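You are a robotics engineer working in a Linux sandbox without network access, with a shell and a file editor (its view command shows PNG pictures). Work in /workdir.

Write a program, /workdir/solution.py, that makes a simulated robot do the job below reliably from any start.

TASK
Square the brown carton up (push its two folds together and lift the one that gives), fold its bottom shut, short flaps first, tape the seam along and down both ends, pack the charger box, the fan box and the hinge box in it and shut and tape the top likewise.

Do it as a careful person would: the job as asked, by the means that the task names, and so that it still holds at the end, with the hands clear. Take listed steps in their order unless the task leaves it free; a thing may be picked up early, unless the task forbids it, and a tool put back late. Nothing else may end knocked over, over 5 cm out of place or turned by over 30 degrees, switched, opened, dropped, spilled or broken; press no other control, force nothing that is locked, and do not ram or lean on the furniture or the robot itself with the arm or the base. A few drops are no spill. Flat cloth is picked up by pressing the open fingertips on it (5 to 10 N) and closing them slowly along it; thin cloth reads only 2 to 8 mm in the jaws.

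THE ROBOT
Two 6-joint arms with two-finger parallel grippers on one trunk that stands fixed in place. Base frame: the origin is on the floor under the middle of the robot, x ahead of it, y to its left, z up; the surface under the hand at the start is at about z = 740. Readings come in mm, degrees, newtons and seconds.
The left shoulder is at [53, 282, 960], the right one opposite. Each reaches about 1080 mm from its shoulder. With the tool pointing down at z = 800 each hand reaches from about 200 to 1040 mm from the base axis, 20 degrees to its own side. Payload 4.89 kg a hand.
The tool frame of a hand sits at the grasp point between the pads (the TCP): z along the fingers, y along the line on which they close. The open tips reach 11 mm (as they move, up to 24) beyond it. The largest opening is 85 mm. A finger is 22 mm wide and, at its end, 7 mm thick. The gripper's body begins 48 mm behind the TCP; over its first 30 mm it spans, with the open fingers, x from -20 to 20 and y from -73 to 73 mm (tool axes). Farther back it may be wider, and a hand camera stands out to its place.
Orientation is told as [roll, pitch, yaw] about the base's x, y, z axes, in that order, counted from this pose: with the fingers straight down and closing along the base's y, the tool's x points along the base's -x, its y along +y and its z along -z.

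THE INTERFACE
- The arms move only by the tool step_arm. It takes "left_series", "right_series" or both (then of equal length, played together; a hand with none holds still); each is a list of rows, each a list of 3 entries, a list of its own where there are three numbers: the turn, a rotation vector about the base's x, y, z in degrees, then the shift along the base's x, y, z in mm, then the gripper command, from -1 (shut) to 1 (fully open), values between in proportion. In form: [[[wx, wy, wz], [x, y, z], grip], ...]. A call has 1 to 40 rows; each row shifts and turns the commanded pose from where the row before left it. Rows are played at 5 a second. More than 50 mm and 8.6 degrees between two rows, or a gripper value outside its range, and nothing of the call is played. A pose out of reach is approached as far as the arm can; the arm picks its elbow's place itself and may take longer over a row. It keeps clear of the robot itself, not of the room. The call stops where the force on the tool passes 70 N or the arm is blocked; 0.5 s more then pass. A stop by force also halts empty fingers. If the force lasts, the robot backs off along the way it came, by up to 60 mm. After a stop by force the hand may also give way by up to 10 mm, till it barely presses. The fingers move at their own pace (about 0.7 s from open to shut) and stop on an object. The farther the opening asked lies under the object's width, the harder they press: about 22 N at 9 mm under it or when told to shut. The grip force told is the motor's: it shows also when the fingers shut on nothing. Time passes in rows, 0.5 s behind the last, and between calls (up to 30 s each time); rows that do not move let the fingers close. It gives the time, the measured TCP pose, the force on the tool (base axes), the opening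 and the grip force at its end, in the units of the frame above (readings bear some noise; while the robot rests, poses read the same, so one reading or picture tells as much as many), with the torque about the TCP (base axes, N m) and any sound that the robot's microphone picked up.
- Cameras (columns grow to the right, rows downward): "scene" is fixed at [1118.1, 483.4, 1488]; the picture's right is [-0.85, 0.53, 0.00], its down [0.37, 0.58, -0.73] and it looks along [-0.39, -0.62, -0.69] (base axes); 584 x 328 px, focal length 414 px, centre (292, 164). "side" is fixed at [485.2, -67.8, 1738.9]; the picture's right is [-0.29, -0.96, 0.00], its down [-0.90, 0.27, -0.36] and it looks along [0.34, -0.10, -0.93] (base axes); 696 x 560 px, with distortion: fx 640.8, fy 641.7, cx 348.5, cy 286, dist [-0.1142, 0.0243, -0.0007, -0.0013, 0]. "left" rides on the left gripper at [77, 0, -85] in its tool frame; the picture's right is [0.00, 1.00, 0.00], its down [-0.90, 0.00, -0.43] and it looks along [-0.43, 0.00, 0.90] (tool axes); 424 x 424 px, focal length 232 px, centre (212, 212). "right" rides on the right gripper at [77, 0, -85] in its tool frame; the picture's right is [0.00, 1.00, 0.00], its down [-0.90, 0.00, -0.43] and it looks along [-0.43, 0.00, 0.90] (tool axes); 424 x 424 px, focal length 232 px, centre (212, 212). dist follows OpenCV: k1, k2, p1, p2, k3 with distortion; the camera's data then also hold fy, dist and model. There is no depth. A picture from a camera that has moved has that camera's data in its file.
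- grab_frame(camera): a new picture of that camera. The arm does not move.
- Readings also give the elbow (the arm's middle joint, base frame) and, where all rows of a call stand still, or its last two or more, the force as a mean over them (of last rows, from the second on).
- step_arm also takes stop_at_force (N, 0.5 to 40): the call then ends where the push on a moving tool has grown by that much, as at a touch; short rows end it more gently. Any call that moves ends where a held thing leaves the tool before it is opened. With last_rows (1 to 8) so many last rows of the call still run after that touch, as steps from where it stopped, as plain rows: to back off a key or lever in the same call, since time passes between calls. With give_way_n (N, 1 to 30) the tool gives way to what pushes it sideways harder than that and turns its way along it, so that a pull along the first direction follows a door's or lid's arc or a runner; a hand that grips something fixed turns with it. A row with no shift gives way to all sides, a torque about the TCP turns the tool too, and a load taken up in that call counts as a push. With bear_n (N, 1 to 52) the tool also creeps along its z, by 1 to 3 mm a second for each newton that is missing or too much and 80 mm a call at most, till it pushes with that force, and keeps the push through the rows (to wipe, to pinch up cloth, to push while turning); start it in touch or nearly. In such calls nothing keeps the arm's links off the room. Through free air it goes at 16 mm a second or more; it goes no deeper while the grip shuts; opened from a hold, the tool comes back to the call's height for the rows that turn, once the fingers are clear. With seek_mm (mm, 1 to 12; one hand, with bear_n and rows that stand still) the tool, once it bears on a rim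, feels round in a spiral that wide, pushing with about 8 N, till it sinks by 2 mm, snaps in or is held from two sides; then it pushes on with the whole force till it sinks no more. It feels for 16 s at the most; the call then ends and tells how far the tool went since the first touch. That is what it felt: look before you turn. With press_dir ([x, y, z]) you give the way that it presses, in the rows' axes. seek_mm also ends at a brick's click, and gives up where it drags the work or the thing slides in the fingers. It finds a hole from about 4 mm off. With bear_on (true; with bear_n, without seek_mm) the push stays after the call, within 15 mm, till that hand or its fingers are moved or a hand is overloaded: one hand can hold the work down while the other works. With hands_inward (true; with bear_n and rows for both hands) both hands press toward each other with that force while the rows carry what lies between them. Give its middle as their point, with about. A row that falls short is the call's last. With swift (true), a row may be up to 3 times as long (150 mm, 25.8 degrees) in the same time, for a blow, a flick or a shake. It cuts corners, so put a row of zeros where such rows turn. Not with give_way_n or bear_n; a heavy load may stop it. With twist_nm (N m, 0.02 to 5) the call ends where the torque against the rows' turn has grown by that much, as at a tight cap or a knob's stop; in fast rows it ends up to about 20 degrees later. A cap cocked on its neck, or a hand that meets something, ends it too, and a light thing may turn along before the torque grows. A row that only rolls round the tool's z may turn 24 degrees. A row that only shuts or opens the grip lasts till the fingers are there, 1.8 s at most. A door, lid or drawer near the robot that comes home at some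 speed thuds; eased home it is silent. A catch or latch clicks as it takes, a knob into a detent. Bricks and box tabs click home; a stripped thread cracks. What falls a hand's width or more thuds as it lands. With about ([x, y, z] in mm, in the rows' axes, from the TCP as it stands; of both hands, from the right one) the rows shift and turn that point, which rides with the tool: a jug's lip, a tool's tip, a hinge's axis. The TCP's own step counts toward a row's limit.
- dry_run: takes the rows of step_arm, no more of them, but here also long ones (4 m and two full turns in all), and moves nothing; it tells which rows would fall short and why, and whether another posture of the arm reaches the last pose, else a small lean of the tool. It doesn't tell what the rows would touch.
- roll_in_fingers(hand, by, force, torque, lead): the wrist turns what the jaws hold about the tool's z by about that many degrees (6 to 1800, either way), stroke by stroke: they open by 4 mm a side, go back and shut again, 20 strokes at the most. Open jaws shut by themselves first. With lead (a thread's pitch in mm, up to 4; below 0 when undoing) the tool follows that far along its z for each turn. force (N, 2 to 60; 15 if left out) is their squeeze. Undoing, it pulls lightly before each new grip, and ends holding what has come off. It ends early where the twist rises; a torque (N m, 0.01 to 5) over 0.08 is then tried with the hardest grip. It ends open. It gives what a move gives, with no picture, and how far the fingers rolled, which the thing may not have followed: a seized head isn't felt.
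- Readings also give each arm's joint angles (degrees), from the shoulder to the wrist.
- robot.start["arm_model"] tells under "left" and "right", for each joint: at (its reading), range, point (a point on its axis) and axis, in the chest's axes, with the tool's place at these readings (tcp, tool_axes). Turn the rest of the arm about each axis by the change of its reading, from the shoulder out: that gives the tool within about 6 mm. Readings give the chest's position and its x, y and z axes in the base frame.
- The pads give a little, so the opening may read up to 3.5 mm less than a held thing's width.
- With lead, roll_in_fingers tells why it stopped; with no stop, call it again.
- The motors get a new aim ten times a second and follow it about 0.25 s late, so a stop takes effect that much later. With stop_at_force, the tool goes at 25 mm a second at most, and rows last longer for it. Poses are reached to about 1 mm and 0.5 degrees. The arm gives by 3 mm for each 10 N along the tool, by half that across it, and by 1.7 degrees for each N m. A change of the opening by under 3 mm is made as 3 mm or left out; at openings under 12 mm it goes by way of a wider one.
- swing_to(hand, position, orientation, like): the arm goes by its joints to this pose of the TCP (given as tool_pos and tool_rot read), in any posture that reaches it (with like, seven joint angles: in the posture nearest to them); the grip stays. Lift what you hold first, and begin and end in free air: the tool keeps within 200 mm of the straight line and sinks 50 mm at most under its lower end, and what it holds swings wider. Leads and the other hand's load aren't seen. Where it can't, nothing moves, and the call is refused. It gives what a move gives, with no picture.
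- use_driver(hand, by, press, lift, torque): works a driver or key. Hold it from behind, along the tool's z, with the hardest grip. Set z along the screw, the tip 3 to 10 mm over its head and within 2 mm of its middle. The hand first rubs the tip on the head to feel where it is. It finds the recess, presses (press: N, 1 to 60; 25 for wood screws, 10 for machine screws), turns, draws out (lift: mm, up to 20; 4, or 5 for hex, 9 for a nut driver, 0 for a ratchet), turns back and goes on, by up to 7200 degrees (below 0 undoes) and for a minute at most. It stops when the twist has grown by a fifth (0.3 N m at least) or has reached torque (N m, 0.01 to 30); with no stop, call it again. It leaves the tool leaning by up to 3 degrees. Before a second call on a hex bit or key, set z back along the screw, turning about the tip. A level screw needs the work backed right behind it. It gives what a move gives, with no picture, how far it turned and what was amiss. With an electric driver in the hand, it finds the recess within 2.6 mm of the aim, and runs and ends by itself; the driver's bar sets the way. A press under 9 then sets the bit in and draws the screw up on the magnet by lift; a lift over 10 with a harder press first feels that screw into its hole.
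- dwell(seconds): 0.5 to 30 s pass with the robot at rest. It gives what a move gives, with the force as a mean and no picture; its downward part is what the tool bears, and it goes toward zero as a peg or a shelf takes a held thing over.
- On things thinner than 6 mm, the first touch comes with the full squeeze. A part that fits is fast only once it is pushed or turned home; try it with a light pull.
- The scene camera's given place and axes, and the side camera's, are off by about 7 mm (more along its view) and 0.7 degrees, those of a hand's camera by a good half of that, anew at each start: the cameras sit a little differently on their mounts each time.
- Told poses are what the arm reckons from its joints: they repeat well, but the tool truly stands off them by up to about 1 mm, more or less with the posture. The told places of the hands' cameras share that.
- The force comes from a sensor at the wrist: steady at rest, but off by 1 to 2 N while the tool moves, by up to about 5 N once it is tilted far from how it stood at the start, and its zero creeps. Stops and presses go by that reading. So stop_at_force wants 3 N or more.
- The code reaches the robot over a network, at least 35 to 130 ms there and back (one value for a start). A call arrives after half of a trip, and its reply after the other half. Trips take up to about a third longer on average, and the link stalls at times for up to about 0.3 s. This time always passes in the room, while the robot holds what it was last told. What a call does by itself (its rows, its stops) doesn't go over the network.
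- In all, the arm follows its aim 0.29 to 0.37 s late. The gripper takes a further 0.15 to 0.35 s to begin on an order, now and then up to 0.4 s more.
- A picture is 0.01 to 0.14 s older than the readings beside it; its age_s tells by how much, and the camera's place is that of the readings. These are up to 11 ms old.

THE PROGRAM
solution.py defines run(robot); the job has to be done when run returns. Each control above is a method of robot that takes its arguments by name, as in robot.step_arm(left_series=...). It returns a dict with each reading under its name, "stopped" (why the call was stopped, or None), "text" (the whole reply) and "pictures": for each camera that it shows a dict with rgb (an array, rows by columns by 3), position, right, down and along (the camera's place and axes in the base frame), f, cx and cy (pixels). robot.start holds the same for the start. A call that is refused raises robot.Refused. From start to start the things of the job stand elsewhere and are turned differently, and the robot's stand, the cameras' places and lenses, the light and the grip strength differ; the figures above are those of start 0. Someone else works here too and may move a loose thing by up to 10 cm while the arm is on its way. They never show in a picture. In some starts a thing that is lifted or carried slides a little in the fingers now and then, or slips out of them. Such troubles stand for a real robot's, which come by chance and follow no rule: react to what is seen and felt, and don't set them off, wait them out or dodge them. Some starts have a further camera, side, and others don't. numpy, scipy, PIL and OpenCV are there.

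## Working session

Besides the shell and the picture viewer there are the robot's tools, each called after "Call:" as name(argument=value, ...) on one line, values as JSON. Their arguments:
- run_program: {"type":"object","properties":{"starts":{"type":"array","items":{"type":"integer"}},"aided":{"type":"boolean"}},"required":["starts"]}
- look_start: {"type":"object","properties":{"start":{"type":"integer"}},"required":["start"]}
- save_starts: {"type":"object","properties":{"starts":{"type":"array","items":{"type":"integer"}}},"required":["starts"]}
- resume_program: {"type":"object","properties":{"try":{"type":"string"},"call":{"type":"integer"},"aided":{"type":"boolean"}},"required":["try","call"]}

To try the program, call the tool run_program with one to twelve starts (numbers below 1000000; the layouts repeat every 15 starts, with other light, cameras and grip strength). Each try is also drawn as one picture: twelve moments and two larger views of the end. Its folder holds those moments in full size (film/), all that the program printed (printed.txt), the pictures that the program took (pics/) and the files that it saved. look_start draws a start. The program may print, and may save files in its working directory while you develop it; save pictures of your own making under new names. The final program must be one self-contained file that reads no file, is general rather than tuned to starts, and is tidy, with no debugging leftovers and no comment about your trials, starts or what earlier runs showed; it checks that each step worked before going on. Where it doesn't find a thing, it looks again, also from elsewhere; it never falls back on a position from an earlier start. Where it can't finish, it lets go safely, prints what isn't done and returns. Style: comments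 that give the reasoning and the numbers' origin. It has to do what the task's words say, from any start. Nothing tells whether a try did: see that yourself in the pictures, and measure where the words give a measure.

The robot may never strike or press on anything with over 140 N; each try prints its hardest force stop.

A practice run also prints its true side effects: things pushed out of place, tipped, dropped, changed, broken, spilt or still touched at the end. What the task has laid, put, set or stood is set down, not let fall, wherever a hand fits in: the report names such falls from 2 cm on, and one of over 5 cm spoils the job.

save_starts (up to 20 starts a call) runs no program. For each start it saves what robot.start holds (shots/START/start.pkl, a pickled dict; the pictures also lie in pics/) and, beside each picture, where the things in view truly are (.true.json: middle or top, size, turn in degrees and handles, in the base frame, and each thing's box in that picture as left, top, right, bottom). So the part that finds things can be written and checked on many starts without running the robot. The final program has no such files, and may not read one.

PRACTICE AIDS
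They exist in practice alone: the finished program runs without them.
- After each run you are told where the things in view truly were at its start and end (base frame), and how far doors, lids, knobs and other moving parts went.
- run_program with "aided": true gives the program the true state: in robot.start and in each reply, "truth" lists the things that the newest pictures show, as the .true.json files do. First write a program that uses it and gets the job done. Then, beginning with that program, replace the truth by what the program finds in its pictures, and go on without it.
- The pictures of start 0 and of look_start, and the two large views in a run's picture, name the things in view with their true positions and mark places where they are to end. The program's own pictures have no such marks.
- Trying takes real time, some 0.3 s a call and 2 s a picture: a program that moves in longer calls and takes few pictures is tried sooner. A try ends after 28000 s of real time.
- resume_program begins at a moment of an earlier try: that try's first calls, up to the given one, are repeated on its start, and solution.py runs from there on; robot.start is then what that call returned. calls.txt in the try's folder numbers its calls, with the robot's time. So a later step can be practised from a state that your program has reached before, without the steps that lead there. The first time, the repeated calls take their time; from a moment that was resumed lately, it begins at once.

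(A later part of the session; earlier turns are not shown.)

View /workdir/tmp/a.png

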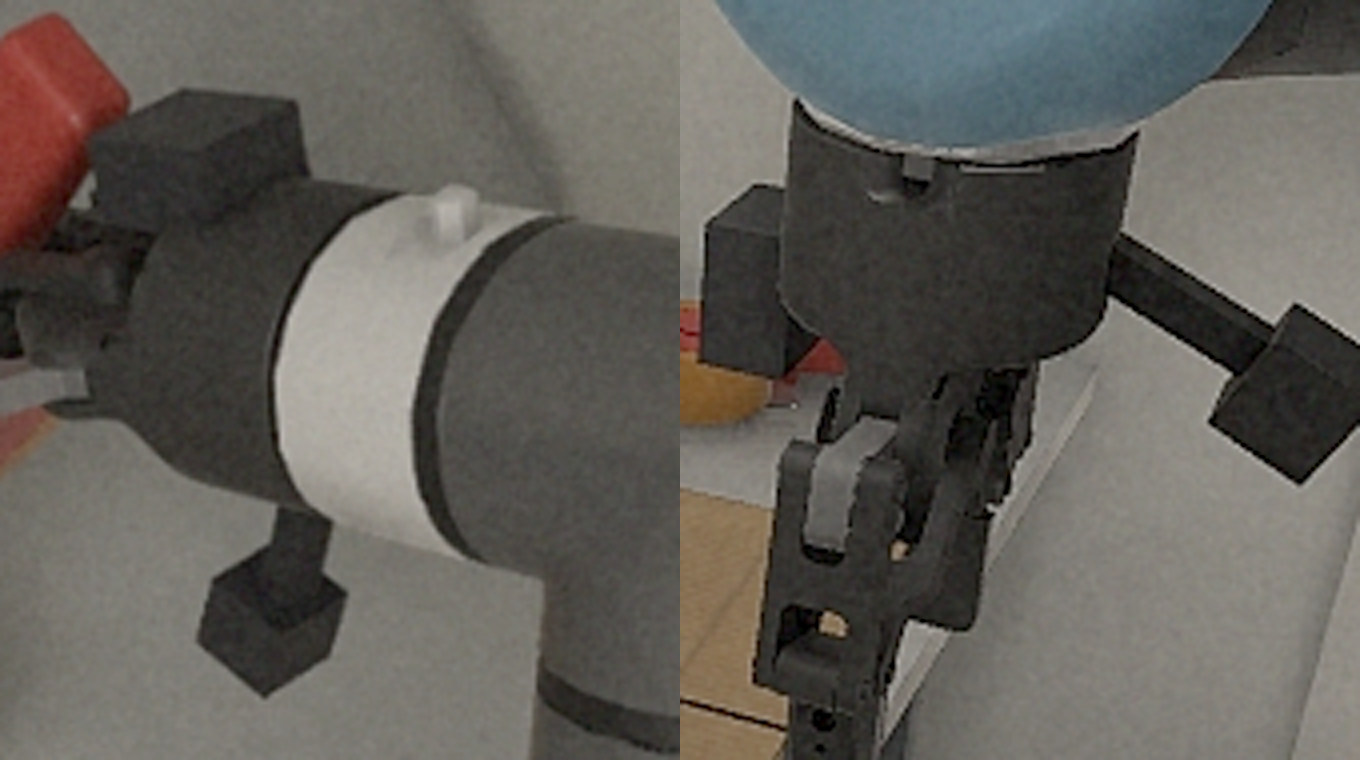

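```bash
cd /workdir; ls; ls dev; cat dev/mk.sh; cat dev/base.py
```

```text
__pycache__
dev
pics
runs
shots
solution.py
start0
tmp
base.py
cam.py
col.py
crop.py
e1.py
e10.py
e2.py
e3.py
e4.py
e5.py
e6.py
e7.py
e8.py
e9.py
gunlib.py
job.py
kin.py
kin_num.py
lay.py
m.py
mk.sh
mo.py
off.py
p1.py
#!/bin/bash
cd /workdir; cat dev/base.py "$@" > solution.py; python3 -m py_compile solution.py && echo ok
import numpy as np, cv2, json, time, os
from scipy.spatial.transform import Rotation as Rot
np.set_printoptions(precision=1, suppress=True, linewidth=200)
R0 = np.diag([-1.0, 1.0, -1.0])
def V(*a): return np.array(a, float)
def unit(v):
    v=np.asarray(v,float); return v/np.linalg.norm(v)
def rot(axis, deg): return Rot.from_rotvec(unit(axis)*np.radians(deg)).as_matrix()
def rpy(r,p,y): return Rot.from_euler('xyz',[r,p,y],degrees=True).as_matrix()@R0
def to_rpy(R): return Rot.from_matrix(R@R0.T).as_euler('xyz',degrees=True)
def frame(z,y):
    z=unit(z); y=np.asarray(y,float); y=unit(y-z*(y@z)); return np.column_stack([np.cross(y,z),y,z])
def frame_zx(z,x):
    z=unit(z); x=np.asarray(x,float); x=unit(x-z*(x@z)); return np.column_stack([x,np.cross(z,x),z])
def rv(Ra,Rb): return np.degrees(Rot.from_matrix(Rb@Ra.T).as_rotvec())
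class Bot:
    def __init__(s, robot):
        s.r=robot; s.last=robot.start; s.truth={}; s.n=0
        s.grip={}
        for h in('left','right'):
            s.grip[h]=1.0 if s.last[h+'_finger_gap']>80 else -1.0
        s.take(robot.start); s.cmd={}; s.sync()
    def sync(s,hs=('left','right')):
        for h in hs: s.cmd[h]=(s.p(h),s.R(h))
    def c(s,h): return s.cmd[h][0].copy()
    def cR(s,h): return s.cmd[h][1].copy()
    def take(s,o):
        if 'left_tool_pos' in o: s.last=o
        for l in o.get('text','').split('\n'):
            if l and not l.startswith(('t:','left_','right_','chest','stops so','left joints','right joints','stopped','truth')) and len(l)<200: print('   >>',l)
        for t in o.get('truth',[]) or []: s.truth[t['name']]=t
        return o
    def p(s,h): return np.array(s.last[h+'_tool_pos'],float)
    def R(s,h): return rpy(*s.last[h+'_tool_rot'])
    def f(s,h): return np.array(s.last[h+'_ft_force'],float)
    def gap(s,h): return s.last[h+'_finger_gap']
    def say(s,tag=''):
        o=s.last
        print(f"[{tag}] t={o['t']} stop={o.get('stopped')}", *[f"| {h[0]} {o[h+'_tool_pos']} {o[h+'_tool_rot']} F{o[h+'_ft_force']} g{o[h+'_finger_gap']}" for h in('left','right')])
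    def path(s, paths, step=40, turn=8, hold=0, **kw):
        """paths: {hand:[(p,R,grip),...]} equal numbers of waypoints"""
        hs=list(paths); n=len(paths[hs[0]])
        cur={h:s.cmd[h] for h in hs}; rows={h:[] for h in hs}
        for i in range(n):
            k=1; seg={}
            for h in hs:
                w=paths[h][i]; p=cur[h][0] if w[0] is None else np.asarray(w[0],float); R=cur[h][1] if len(w)<2 or w[1] is None else w[1]
                if len(w)>2 and w[2] is not None: s.grip[h]=float(w[2])
                d=p-cur[h][0]; a=rv(cur[h][1],R); seg[h]=(a,d); cur[h]=(p,R)
                k=max(k,int(np.ceil(np.linalg.norm(d)/step-1e-6)),int(np.ceil(np.linalg.norm(a)/turn-1e-6)))
            for h in hs: rows[h]+=[[(seg[h][0]/k).tolist(),(seg[h][1]/k).tolist(),s.grip[h]]]*k
        for h in hs: rows[h]+=[[[0,0,0],[0,0,0],s.grip[h]]]*hold
        N=len(rows[hs[0]])
        for i in range(0,N,40):
            o=s.take(s.r.step_arm(**{h+'_series':rows[h][i:i+40] for h in hs},**kw))
            if o['stopped']: break
        s.cmd.update(cur)
        if o['stopped']:
            if 'changed by as' not in o['stopped']: print('  !! STOP',o['stopped'])
            s.sync()
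        elif 'bear_n' in kw or 'give_way_n' in kw: s.sync(hs)
        else:
            for h in hs:
                if np.linalg.norm(s.p(h)-s.c(h))>15 or np.linalg.norm(rv(s.R(h),s.cR(h)))>8:
                    print('  !! short',h,s.c(h)-s.p(h),rv(s.R(h),s.cR(h)),[l for l in o['text'].split('\n') if 'row' in l]); s.sync([h])
        return o
    def go(s,h,p=None,R=None,g=None,**kw): return s.path({h:[(p,R,g)]},**kw)
    def snap(s,cam,name=None):
        o=s.r.grab_frame(camera=cam); s.take(o); pic=o['pictures'][cam]
        if name:
            cv2.imwrite(name+'.png',pic['rgb'][:,:,::-1])
            json.dump({k:(v.tolist() if hasattr(v,'tolist') else v) for k,v in pic.items() if k!='rgb'},open(name+'.json','w'))
        return pic
def G(mm): return float(np.clip(mm/42.5-1,-1,1))
CAM=V(77,0,-85); CAM_ALONG=V(-0.43,0,0.9027)
def look_pose(target,along,dist,up_hint):
    """tool pose with the camera looking along `along` at target; tool x roughly up_hint"""
    C=frame_zx(along,up_hint); T=frame_zx(CAM_ALONG,V(1,0,0)); R=C@T.T
    return np.asarray(target,float)-unit(along)*dist-R@CAM, R
def carton(b,tag='',cams=('side',),name=None):
    b.truth={}
    for c in cams: b.snap(c,None if name is None else name+'_'+c)
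    s=''
    T=b.truth.get('brown carton')
    if T: s+=f"c{T['centre']} yaw{T['yaw']} tilt{T['tilt']} "
    for n,t in sorted(b.truth.items()):
        if n.startswith('brown carton ') and 'now' in t: s+=''.join(w[0] if w not in('back',) else 'k' for w in n.split()[2:])+f"={t['now']:.0f} "
    print(f"  <{tag}> t={b.last['t']}",s,'| FL',b.last['left_ft_force'],'FR',b.last['right_ft_force'],b.last.get('stopped') or '')
def gun(b,tag='',cams=('right',),name=None):
    b.truth.pop('red tape gun',None)
    for c in cams: b.snap(c,None if name is None else name+'_'+c)
    T=b.truth.get('red tape gun'); s=''
    if T:
        R=b.R('right'); p=b.p('right'); hd=V(*T['handles'][0]); c=V(*T['centre'])
        s=f"hd(tool){R.T@(hd-p)} c(tool){R.T@(c-p)} yaw{T['yaw']} tilt{T['tilt']} z{T['foot_top_z']}"
    o=b.last
    print(f"  <{tag}> t={o['t']}",s,'| p',o['right_tool_pos'],'F',o['right_ft_force'],'M',o['right_torque'],'gap',o['right_finger_gap'],o['right_grasp_force'],o.get('stopped') or '', *[l for l in o['text'].split('\n') if 'sound' in l or 'hear' in l])

Z=V(0,0,1)
def tiplen(g): return float(np.interp(g,[0,20,40,60,75,85],[23.8,23.6,22.3,19,15,11]))
def at(pt,R,loc): return np.asarray(pt,float)-R@np.asarray(loc,float)
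def cs(a): return np.cos(np.radians(a)),np.sin(np.radians(a))
def both(b,pl,RL,gl,pr,RR,gr):
    n=max(len(jpath(b,'left',pl,RL)),len(jpath(b,'right',pr,RR)))
    return b.path({'left':jpath(b,'left',pl,RL,gl,n=n),'right':jpath(b,'right',pr,RR,gr,n=n)},step=48,turn=8.4)
```

```bash
cd /workdir; cat dev/kin.py dev/gunlib.py dev/job.py
```

```text
MIR=np.diag([1.0,-1.0,1.0])
QLO=V(-170,-95,2,-66,-170,-175); QHI=V(170,112,164,273,170,175)
def fk(h,q,links=False):
    q1,q2,q3,q4,q5,q6=np.radians(q); Z=V(0,0,1)
    e=V(np.cos(q1),np.sin(q1),0); n=np.cross(Z,e); d=lambda a: e*np.sin(a)+Z*np.cos(a)
    S=V(60,-420,960); E=S+425*d(q2); W1=E+392*d(q2+q3); a5=d(q2+q3-q4+np.pi/2)
    W2=W1+134*n; W=W2+100*a5; m=np.cross(n,a5)
    z=m*np.sin(q5)+n*np.cos(q5); y0=np.cross(a5,z); x0=-a5
    x=x0*np.cos(q6)+y0*np.sin(q6); y=np.cross(z,x); R=np.column_stack([x,y,z]); p=W+242*z
    L=[S+138*n,E+138*n,E,W1,W2,W,p]
    if h=='left': p=MIR@p; R=MIR@R@MIR; L=[MIR@l for l in L]
    return (p,R,L) if links else (p,R)
def ik(h,p,R,flip=1):
    if h=='left': p=MIR@p; R=MIR@R@MIR
    Z=V(0,0,1); z=R[:,2]; W=p-242*z-V(60,-420,960); r=np.hypot(W[0],W[1])
    if r<135: return None
    q1=np.arctan2(W[1],W[0])-np.arcsin(134/r); e=V(np.cos(q1),np.sin(q1),0); n=np.cross(Z,e)
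    a5=flip*unit(np.cross(z,n)); q5=np.arctan2(z@np.cross(n,a5),z@n)
    W1=W-100*a5; a,c=W1@e,W1[2]; k=(a*a+c*c-425**2-392**2)/(2*425*392)
    if abs(k)>1: return None
    q3=np.arccos(k); q2=np.arctan2(a,c)-np.arctan2(392*np.sin(q3),425+392*k)
    q4=q2+q3+np.pi/2-np.arctan2(a5@e,a5[2]); q6=np.arctan2(R[:,0]@np.cross(a5,z),-R[:,0]@a5)
    q=np.degrees([q1,q2,q3,q4,q5,q6]); q[3]=(q[3]+76)%360-76
    return q if np.all(q>=QLO) and np.all(q<=QHI) else None
def joints(b,h): return np.delete(np.array(b.last[h+'_joint angles'],float),2)
def jpath(b,h,p,R,g=None,n=None):
    """waypoints: TCP on the straight line, the turn as the joints would make it"""
    q0=joints(b,h); q1=ik(h,p,R)
    if q1 is None: raise ValueError(f'unreachable {h} {p} {to_rpy(R)}')
    p0=b.c(h); n=n or int(max(1,np.ceil(np.abs(q1-q0).max()/6.5),np.ceil(np.linalg.norm(p-p0)/42)))
    return [(p0+(p-p0)*k/n,fk(h,q0+(q1-q0)*k/n)[1],g) for k in range(1,n+1)]
def jgo(b,h,p,R,g=None,**kw): return b.path({h:jpath(b,h,p,R,g)},step=48,turn=8.4,**kw)
Z=V(0,0,1)
ROLLER=V(235.4,-33.7,0)
def gunpose(roller,m,phi):
    """gun frame (origin handle centre; columns u,w,z) for roller centre, travel direction m, handle elevation phi"""
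    a=np.radians(phi); u=-(np.cos(a)*m+np.sin(a)*Z); w=-np.sin(a)*m+np.cos(a)*Z
    Gm=np.column_stack([u,w,np.cross(u,w)]); return roller-Gm@ROLLER,Gm
def inhand(b):
    T=b.truth['red tape gun']; R=b.R('right'); p=b.p('right'); hd=R.T@(V(*T['handles'][0])-p); c=R.T@(V(*T['centre'])-p)
    u=c-hd; u[1]=0; u=unit(u); w=V(0,-1,0); return V(hd[0],0,hd[2]),np.column_stack([u,w,np.cross(u,w)])
def mkH(psi,hd=(-22.7,0,-22)):
    c,sn=cs(psi); u=V(sn,0,c); w=V(0,-1,0); return V(*hd),np.column_stack([u,w,np.cross(u,w)])
def tool(H,roller,m,phi):
    o,Gm=gunpose(roller,m,phi); R=Gm@H[1].T; return o-R@H[0],R
def roller_now(b,H): return b.p('right')+b.R('right')@(H[0]+H[1]@ROLLER)
def mean(b,tag,s=1.0):
    o=b.take(b.r.dwell(seconds=s)); print('   mean',tag,o['right_ft_force'],o['right_torque'],'L',o['left_ft_force'])
def axes(gam):
    c,sn=cs(gam); s=V(c,-sn,0); return s,np.cross(Z,s)
def open_up(b,O,s,Ogoal):
    a=np.cross(Z,s)
    RL=frame_zx(a*0.3-Z,-s); RR=frame_zx(a*0.3-Z,s); L=V(-11,0,23.8)
    pl=at(O-8*s,RL,L); pr=at(O+385*s,RR,L)
    both(b,pl+Z*60,RL,-1,pr+Z*60,RR,-1)
    b.path({'left':[(pl+Z*10,)],'right':[(pr+Z*10,)]})
    b.go('left',pl-Z*10,step=2,stop_at_force=4); b.go('right',pr-Z*10,step=2,stop_at_force=4); b.go('right',b.c('right')+Z*1.5)
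    b.go('right',b.c('right')-s*45,step=3,stop_at_force=8); b.last['stopped']=None
    O=b.p('left')+RL@L; zl=O[2]; z0=(b.p('right')+RR@L)[2]; O[2]=740
    shift=((Ogoal-O)@s)*s
    def right(sv,h,k=0): return (at(O+shift*k+s*sv+Z*(z0-740+h),RR,L),RR)
    def left(t,k):
        R=rot(a,-t)@RL if (rot(a,-t)@RL)[:,2]@s>0 else rot(a,t)@RL
        return (at(O+shift*k+Z*(zl-740+22*np.sin(np.radians(t))),R,L),R)
    def arc(al,pre,k=1): c,sn=cs(al); return right(220+150*c-pre,150*sn-5,k)
    b.path({'right':[right(345,12)]},step=2)
    W=((15,16,0,0),(25,9,0,0),(40,4,0,0),(55,1,5,.3),(70,0,12,.7),(80,0,18,1))
    b.path({'right':[arc(al,pre,k) for al,pre,t,k in W],'left':[left(t,k) for al,pre,t,k in W]},step=10,turn=4); carton(b,80)
    b.path({'right':[arc(al,0) for al in(65,50,35,25)]+[arc(15,-2)]},step=15); carton(b,15)
    O=O+shift; shift=0*shift
    b.go('left',b.c('left')-s*8+Z*20); b.go('left',b.c('left')-s*10+Z*130); carton(b,'free')
    c,sn=cs(45); R=frame(a*sn-Z*c,-s); p=at(O+s*130-a*112+Z*3.3,R,V(11,0,22.3))
    jgo(b,'left',p-a*70+Z*150,R,G(40)); b.path({'left':[(p-a*40+Z*20,),(p+Z*7,)]})
    b.go('left',p-Z*10,step=2,stop_at_force=6); print('flap touch',b.p('left')-p); b.go('left',b.c('left')-Z*4); carton(b,'in')
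    def wall(al):
        c,sn=cs(al); r=np.interp(al,[75,110],[146,130]); return right(220+r*c+3.3*sn*(al>75),r*sn-3.3*c*(al>75)+1)
    b.path({'right':[arc(al,0) for al in(25,35,45,55,65,75)]+[wall(al) for al in range(80,126,5)]},step=15); carton(b,125)
    b.path({'right':[wall(al) for al in(130,135,140)]},step=2,stop_at_force=4); carton(b,'top')
    b.path({'right':[wall(al) for al in range(125,69,-5)]},step=15); carton(b,'rest')
    b.path({'right':[wall(al) for al in range(75,126,5)]},step=15)
    b.path({'right':[wall(al) for al in(130,135,140)]},step=2,stop_at_force=4); carton(b,'top'); b.r.dwell(seconds=30)
    b.path({'right':[wall(al) for al in range(125,69,-5)]},step=15); carton(b,'rest'); b.r.dwell(seconds=30); carton(b,'later'); b.go('right',b.c('right')+s*25)
    b.snap('left','mouth')
    b.path({'left':[(b.c('left')+Z*10,),(b.c('left')+Z*40-a*60,)],'right':[(None,),(b.c('right')+Z*40+s*30,)]})
    return O+s*110+Z*78.3
def squeeze_pose(C,gam,pitch,h,half,beta=25):
    s,a=axes(gam); c,sn=cs(pitch); d=-a*sn-Z*c; sg=s if h=='left' else -s
    cb,sb=cs(beta); R=frame_zx(d*cb+sg*sb,-sg)
    return at(C-sg*half,R,V(-11,0,19)),R
def tip(b,C0,gam0,C1,gam1,ext0,ext1):
    """ext0: (depth below, reach away from robot) of the carton from C0 before; ext1 = depth below afterwards"""
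    H=('left','right'); g=G(60)
    P=lambda C,gam,pitch,half:{h:squeeze_pose(C,gam,pitch,h,half) for h in H}
    s,a=axes(gam0); w=P(C0-a*120+Z*110,gam0,-50,175)
    both(b,*w['left'],g,*w['right'],g)
    ws=[P(C0-a*40+Z*20,gam0,-65,135),P(C0,gam0,-65,120)]
    b.path({h:[w[h] for w in ws] for h in H}); b.take(b.r.dwell(seconds=0.6)); f0={h:b.f(h) for h in H}
    half=113.3-3.5
    w=P(C0,gam0,-65,half); b.path({h:[w[h]] for h in H},step=3); b.take(b.r.dwell(seconds=0.6)); print('squeeze',[(b.f(h)-f0[h]) for h in H]); carton(b,'sq',cams=('scene',),name='sq')
    ws=[]
    for t in np.linspace(0,1,16):
        c,sn=cs(90*t); C=C0+(C1-C0)*t; C[2]=740+ext0*c+ext1*sn+8
        ws.append(P(C,gam0+(gam1-gam0)*t,-65+90*t,half))
    b.path({h:[w[h] for w in ws[:8]] for h in H},step=15,turn=4);carton(b,'mid',cams=('scene',),name='mid')
    b.path({h:[w[h] for w in ws[8:]] for h in H},step=15,turn=4);carton(b,'air',cams=('scene',),name='air')
    C=C1.copy(); C[2]=740+ext1
    w=P(C,gam1,25,half); b.path({h:[w[h]] for h in H},step=3); carton(b,'down')
    ws=[P(C,gam1,25,122),P(C+Z*20,gam1,10,145)]; b.path({h:[w[h] for w in ws] for h in H},step=8); carton(b,'let go',cams=('scene','side'),name='stood')
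    return C
def tube(b):
    """truth: centre and gam of the standing carton"""
    b.truth={}
    for c in('side','scene'): b.snap(c)
    T=b.truth; gam=-T['brown carton']['yaw']; s,a=axes(gam); c=V(*T['brown carton']['centre'])
    k=T.get('brown carton back wall'); C=(c+V(*k['centre']))/2 if k else c+a*76.6
    return C,gam
def flap_tip(hinge,out,R,th,r,half,ln):
    """TCP that puts the fingertip on the outer face of a flap bent inward by th"""
    c,sn=cs(th); rad=Z*c-out*sn; n=out*c+Z*sn
    return hinge+rad*r+n*(1.65+abs(R[:,0]@n)*half[0]+abs(R[:,1]@n)*half[1])-R[:,2]*ln
def short_flaps(b,C,gam):
    s,a=axes(gam); H={'left':-s,'right':s}; c,sn=cs(20)
    R={h:frame_zx(-o*sn-Z*c,o) for h,o in H.items()}
    w=lambda h,th,r=52,off=0:(flap_tip(C+H[h]*111.6+Z*47,H[h],R[h],th,r,(11,7),23.8)+H[h]*off,R[h],-1)
    both(b,*w('left',0,70,35),*w('right',0,70,35))
    b.path({h:[w(h,0,56,10)]+[w(h,t) for t in range(0,86,5)] for h in H},step=12); carton(b,85)
    b.path({h:[w(h,t) for t in range(90,151,5)] for h in H},step=4,stop_at_force=4); carton(b,'limit',name='lim')
    T=b.truth; top=max(t['now'] for n,t in T.items() if 'flap' in n and ('left' in n or 'right' in n)); top=int(top)
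    b.path({h:[w(h,t) for t in range(top-5,40,-10)] for h in H},step=12); carton(b,'rest')
    b.path({h:[w(h,t) for t in list(range(45,top,10))+[top-1]] for h in H},step=12); carton(b,'again'); b.r.dwell(seconds=30)
    b.path({h:[w(h,t) for t in range(top-5,40,-10)] for h in H},step=12); carton(b,'rest30')
    b.path({h:[(b.c(h)+Z*70+H[h]*30,)] for h in H})
def long_flaps(b,C,gam):
    s,a=axes(gam); H={'left':-a,'right':a}; S={'left':-s,'right':s}; c,sn=cs(32)
    R={h:frame_zx(-o*sn-Z*c,o) for h,o in S.items()}
    w=lambda h,th,r=56,off=0:(flap_tip(C+S[h]*12+H[h]*76.6+Z*51,H[h],R[h],th,r,(11,7),23.8)+H[h]*off,R[h],-1)
    for h in H: print(h,ik(h,*w(h,0,100,15)[:2]),ik(h,*w(h,90)[:2]))
    b.path({h:[(b.c(h)+Z*(w(h,0,100,15)[0][2]-b.c(h)[2]),),w(h,0,100,15),w(h,0,58,12)] for h in H})
    o=b.path({h:[w(h,t) for t in range(0,41,5)] for h in H},step=6,stop_at_force=9); st=o['stopped']; carton(b,40)
    if st: return
    b.path({h:[w(h,t) for t in range(45,81,5)] for h in H},step=12); carton(b,80)
    b.path({h:[w(h,t) for t in range(85,106,5)] for h in H},step=4,stop_at_force=5); carton(b,'limit',cams=('side','scene'),name='l90')
    b.r.dwell(seconds=5)
    b.path({h:[w(h,t) for t in range(85,30,-10)] for h in H},step=12); carton(b,'rest')
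    b.path({h:[(b.c(h)+Z*40+S[h]*80,)] for h in H}); carton(b,'end',cams=('side','scene'),name='end')
def hold_flaps(b,C,gam,sv=-70,lean=30):
    s,a=axes(gam); c,sn=cs(lean); R=frame_zx(s*sn-Z*c,-s)
    p=at(C+s*sv+Z*52.7,R,V(11,0,11))
    jgo(b,'left',p+Z*75,R,1); b.go('left',p+Z*8,step=10); carton(b,'near',name='h0')
    b.go('left',p-Z*15,step=2,stop_at_force=7); print('top',b.p('left')-p); b.go('left',b.c('left')-Z*3); carton(b,'held',cams=('side','scene'),name='h1')
def take_gun(b):
    jgo(b,'right',V(720,-560,980),rpy(0,0,0),1); b.snap("right"); b.snap("side")
    T=b.truth.get('red tape gun',dict(yaw=5,handles=[[717,-598,769]])); u=rot(Z,T['yaw'])@V(1,0,0); hd=V(*T['handles'][0])
    R=frame_zx(u*np.sin(np.radians(35))-Z*np.cos(np.radians(35)),Z); p=hd+u*35+Z*3
    jgo(b,'right',p-R[:,2]*70+Z*50,R,G(50)); b.go('right',p-R[:,2]*70); b.go('right',p,R,step=20)
    b.go('right',g=-1,hold=4); b.go('right',p+Z*150,step=15); gun(b,'lift')
HG=(V(-23.4,0,-23.6),np.column_stack([V(.7071,0,.7071),V(0,-1,0),V(.7071,0,-.7071)]))
```

```bash
cd /workdir; cat dev/cam.py dev/col.py dev/off.py dev/mo.py dev/crop.py; cat dev/m.py; ls shots shots/0 shots/0/pics; ls runs
```

```text
import json,numpy as np,cv2
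def load(name):
    d=json.load(open(name+'.json')); d['rgb']=cv2.imread(name+'.png')[:,:,::-1].copy(); return d
def ray(c,u,v):
    if c.get('dist') is not None and any(c['dist']):
        K=np.array([[c['f'],0,c['cx']],[0,c.get('fy',c['f']),c['cy']],[0,0,1]]); x,y=cv2.undistortPoints(np.array([[[u,v]]],float),K,np.array(c['dist'],float))[0,0]
    else: x,y=(u-c['cx'])/c['f'],(v-c['cy'])/c['f']
    return np.array(c['along'])+x*np.array(c['right'])+y*np.array(c['down'])
def onz(c,u,v,z):
    d=ray(c,u,v); p=np.array(c['position'],float); return p+d*(z-p[2])/d[2]
def proj(c,P):
    P=np.asarray(P,float)-np.array(c['position']); z=P@np.array(c['along']); x=P@np.array(c['right'])/z; y=P@np.array(c['down'])/z
    if c.get('dist') is not None and any(c['dist']):
        k1,k2,p1,p2,k3=c['dist']; r=x*x+y*y; k=1+r*(k1+r*(k2+r*k3)); x,y=x*k+2*p1*x*y+p2*(r+2*x*x),y*k+p1*(r+2*y*y)+2*p2*x*y
    return np.stack([c['cx']+c['f']*x,c['cy']+c.get('fy',c['f'])*y],-1)
def ortho(c,x0,x1,y0,y1,z,res):
    X,Y=np.meshgrid(np.arange(x1,x0,-res),np.arange(y1,y0,-res),indexing='ij'); P=np.stack([X,Y,X*0+z],-1)
    uv=proj(c,P).astype(np.float32); uv[(P-np.array(c['position']))@np.array(c['along'])<1]=-1
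    return cv2.remap(c['rgb'],uv[...,0],uv[...,1],cv2.INTER_LINEAR)
def seg(a,b,r,step=20):
    n=int(np.ceil(np.linalg.norm(b-a)/step))+1; return np.column_stack([np.linspace(a,b,n),np.full(n,r)])
def balls(h,p,R,gap=0,parts=False):
    q=ik(h,p,R)
    if q is None: return None
    _,_,(S,E2,E,W1,W2,W,p)=fk(h,q,True); n=unit(W2-W1); a5=unit(W-W2); x,y,z=R.T
    o=gap/2+6
    d=dict(upper=seg(S,E2,60),elbow=seg(E2+n*10,E,60),fore=seg(E,W1,45),w1=seg(W1-n*20,W2,45),w2=seg(W2-a5*20,W,45),w3=seg(W-z*20,p-z*110,43),
       cam=np.vstack([seg(p+x*77-z*92,p+x*77-z*92,26),seg(p+x*40-z*110,p+x*77-z*95,14,10)]),
       hand=np.vstack([seg(p-z*70-y*(18+gap*.42),p-z*70+y*(18+gap*.42),23,10)]+[seg(p-z*50+y*k*(o+18),p-z*15+y*k*(o+4),13,10) for k in(-1,1)]+[seg(p-z*15+y*k*o,p+z*(tiplen(gap)-10)+y*k*o,11,8) for k in(-1,1)]))
    return d if parts else np.vstack(list(d.values()))
def gunballs(o,Gm):
    L=[seg(V(-45,0,0),V(50,0,0),20,10),seg(V(235,-34,-15),V(235,-34,15),14,10),seg(V(160,0,-16),V(225,-25,-16),14,10),seg(V(160,25,0),V(222,-15,0),26,10)]
    L+=[np.array([[122+32*np.cos(t),25+32*np.sin(t),0,32]]) for t in np.arange(8)*np.pi/4]
    B=np.vstack(L); B[:,:3]=o+B[:,:3]@Gm.T; return B
def dist(A,B):
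    return (np.linalg.norm(A[:,None,:3]-B[None,:,:3],axis=2)-A[:,None,3]-B[None,:,3]).min()
def wally(A): return (A[:,1]-A[:,3]).min()
def room(A):
    """clearance of balls to table, the things on its left part, leaflet and side wall"""
    x,y,z,r=A.T
    def box(lo,hi): return np.linalg.norm(np.maximum(0,np.maximum(V(*lo)-A[:,:3],A[:,:3]-V(*hi))),axis=1)-r
    return dict(table=box((590,-800,0),(1300,900,740)).min(),things=min(box((620,-80,0),(1100,900,778)).min(),box((600,80,0),(830,900,800)).min()),gun=box((600,-700,0),(1050,-480,800)).min(),
        leaf=max((970+(z-740)*.45-x-r*1.1).min(),box((970,-500,0),(1300,0,1060)).min()),wall=(y-r+760).min())
import pickle
exec(open('/workdir/dev/base.py').read()); exec(open('/workdir/dev/kin.py').read())
import glob
def truth_of(i):
    T={}
    for f in glob.glob(f'/workdir/shots/{i}/pics/*.true.json'):
        d=json.load(open(f)); L=d if isinstance(d,list) else next(v for v in d.values() if isinstance(v,list) and v and isinstance(v[0],dict))
        for t in L: T[t['name']]=t
    return T
#!/usr/bin/env python3
"""mo.py out cols scale files... : montage"""
import sys,cv2,numpy as np,os
out,n,sc=sys.argv[1],int(sys.argv[2]),float(sys.argv[3]); fs=sys.argv[4:]
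ims=[]
for f in fs:
    im=cv2.imread(f); im=cv2.resize(im,None,fx=sc,fy=sc,interpolation=cv2.INTER_CUBIC if sc>1 else cv2.INTER_AREA)
    m=im.mean()
    if m<110: im=(255*(im/255.)**0.75).astype(np.uint8)
    cv2.putText(im,os.path.basename(f)[:-4],(4,16),0,0.55,(0,255,0),1); ims.append(im)
H=max(i.shape[0] for i in ims); W=max(i.shape[1] for i in ims)
ims=[cv2.copyMakeBorder(i,0,H-i.shape[0],0,W-i.shape[1],cv2.BORDER_CONSTANT) for i in ims]
while len(ims)%n: ims.append(np.zeros_like(ims[0]))
cv2.imwrite(out,np.vstack([np.hstack(ims[i:i+n]) for i in range(0,len(ims),n)]))
#!/usr/bin/env python3
"""crop.py out cols scale file:x0,y0,x1,y1 ..."""
import sys,cv2,numpy as np,os
out,n,sc=sys.argv[1],int(sys.argv[2]),float(sys.argv[3]); ims=[]
for a in sys.argv[4:]:
    f,r=a.split(':'); x0,y0,x1,y1=map(int,r.split(',')); im=cv2.imread(f)[y0:y1,x0:x1]
    im=cv2.resize(im,None,fx=sc,fy=sc,interpolation=cv2.INTER_CUBIC); im=(255*(im/255.)**0.7).astype(np.uint8); ims.append(im)
H=max(i.shape[0] for i in ims); W=max(i.shape[1] for i in ims)
ims=[cv2.copyMakeBorder(i,0,H-i.shape[0],0,W-i.shape[1],cv2.BORDER_CONSTANT) for i in ims]
while len(ims)%n: ims.append(np.zeros_like(ims[0]))
cv2.imwrite(out,np.vstack([np.hstack(ims[i:i+n]) for i in range(0,len(ims),n)]))
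def run(robot):
    b=Bot(robot); b.grip['left']=1; b.grip['right']=-1
    H=mkH(43); C=V(732,-245,919.7); gam=75; s,a=axes(gam); m=-s
    P=lambda e,dz,phi:tool(H,C+s*e+Z*dz,m,phi)
    def rep(tag):
        o=b.take(b.r.dwell(seconds=0.6)); r=roller_now(b,H)-C; f=b.f('right')
        print(f"{tag}: roller s{r@s:.1f} a{r@a:.1f} z{r[2]:.1f} F s{f@s:.1f} a{f@a:.1f} z{f[2]:.1f} M",o['right_torque'])
    b.go('right',*P(105,13,85),step=4); rep('air')
    for i,(z,e) in enumerate(((9.5,80),(9,55),(8.3,30),(7.5,5))):
        b.go('right',*P(e+25,z,85)); rep(z); b.go('right',*P(e,z,85),step=5); rep(z); b.snap('scene',f't{i}')
    b.go('right',*P(5,40,85),step=5); b.snap('scene','t4')
    b.go('right',*P(5,60,85),step=5); b.snap('scene','t5')
    b.go('right',*P(5,80,85),step=5); b.snap('scene','t6')
    b.go('right',*P(5,110,85),step=5); b.snap('scene','t7')
    b.go('right',*P(200,110,85)); b.go('right',*P(200,0,105));  b.snap('right','r4'); b.snap('side','s4')
shots:
0
1
10
11
12
13
14
2
3
4
5
6
7
8
9

shots/0:
pics
start.pkl

shots/0/pics:
000_left.json
000_left.png
000_left.true.json
000_right.json
000_right.png
000_right.true.json
000_scene.json
000_scene.png
000_scene.true.json
000_side.json
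000_side.png
000_side.true.json
002_start2
003_start0
004_start0
005_start0
006_start0
007_start0
008_start0
009_start0
010_start0
011_start0
012_start0
013_start0
014_start0
015_start0
016_start0
017_start0
018_start0
019_start0
020_start0
021_start0
022_start0
023_start0
024_start0
025_start0
026_start0
027_start0
028_start0
029_start0
030_start0
031_start0
```

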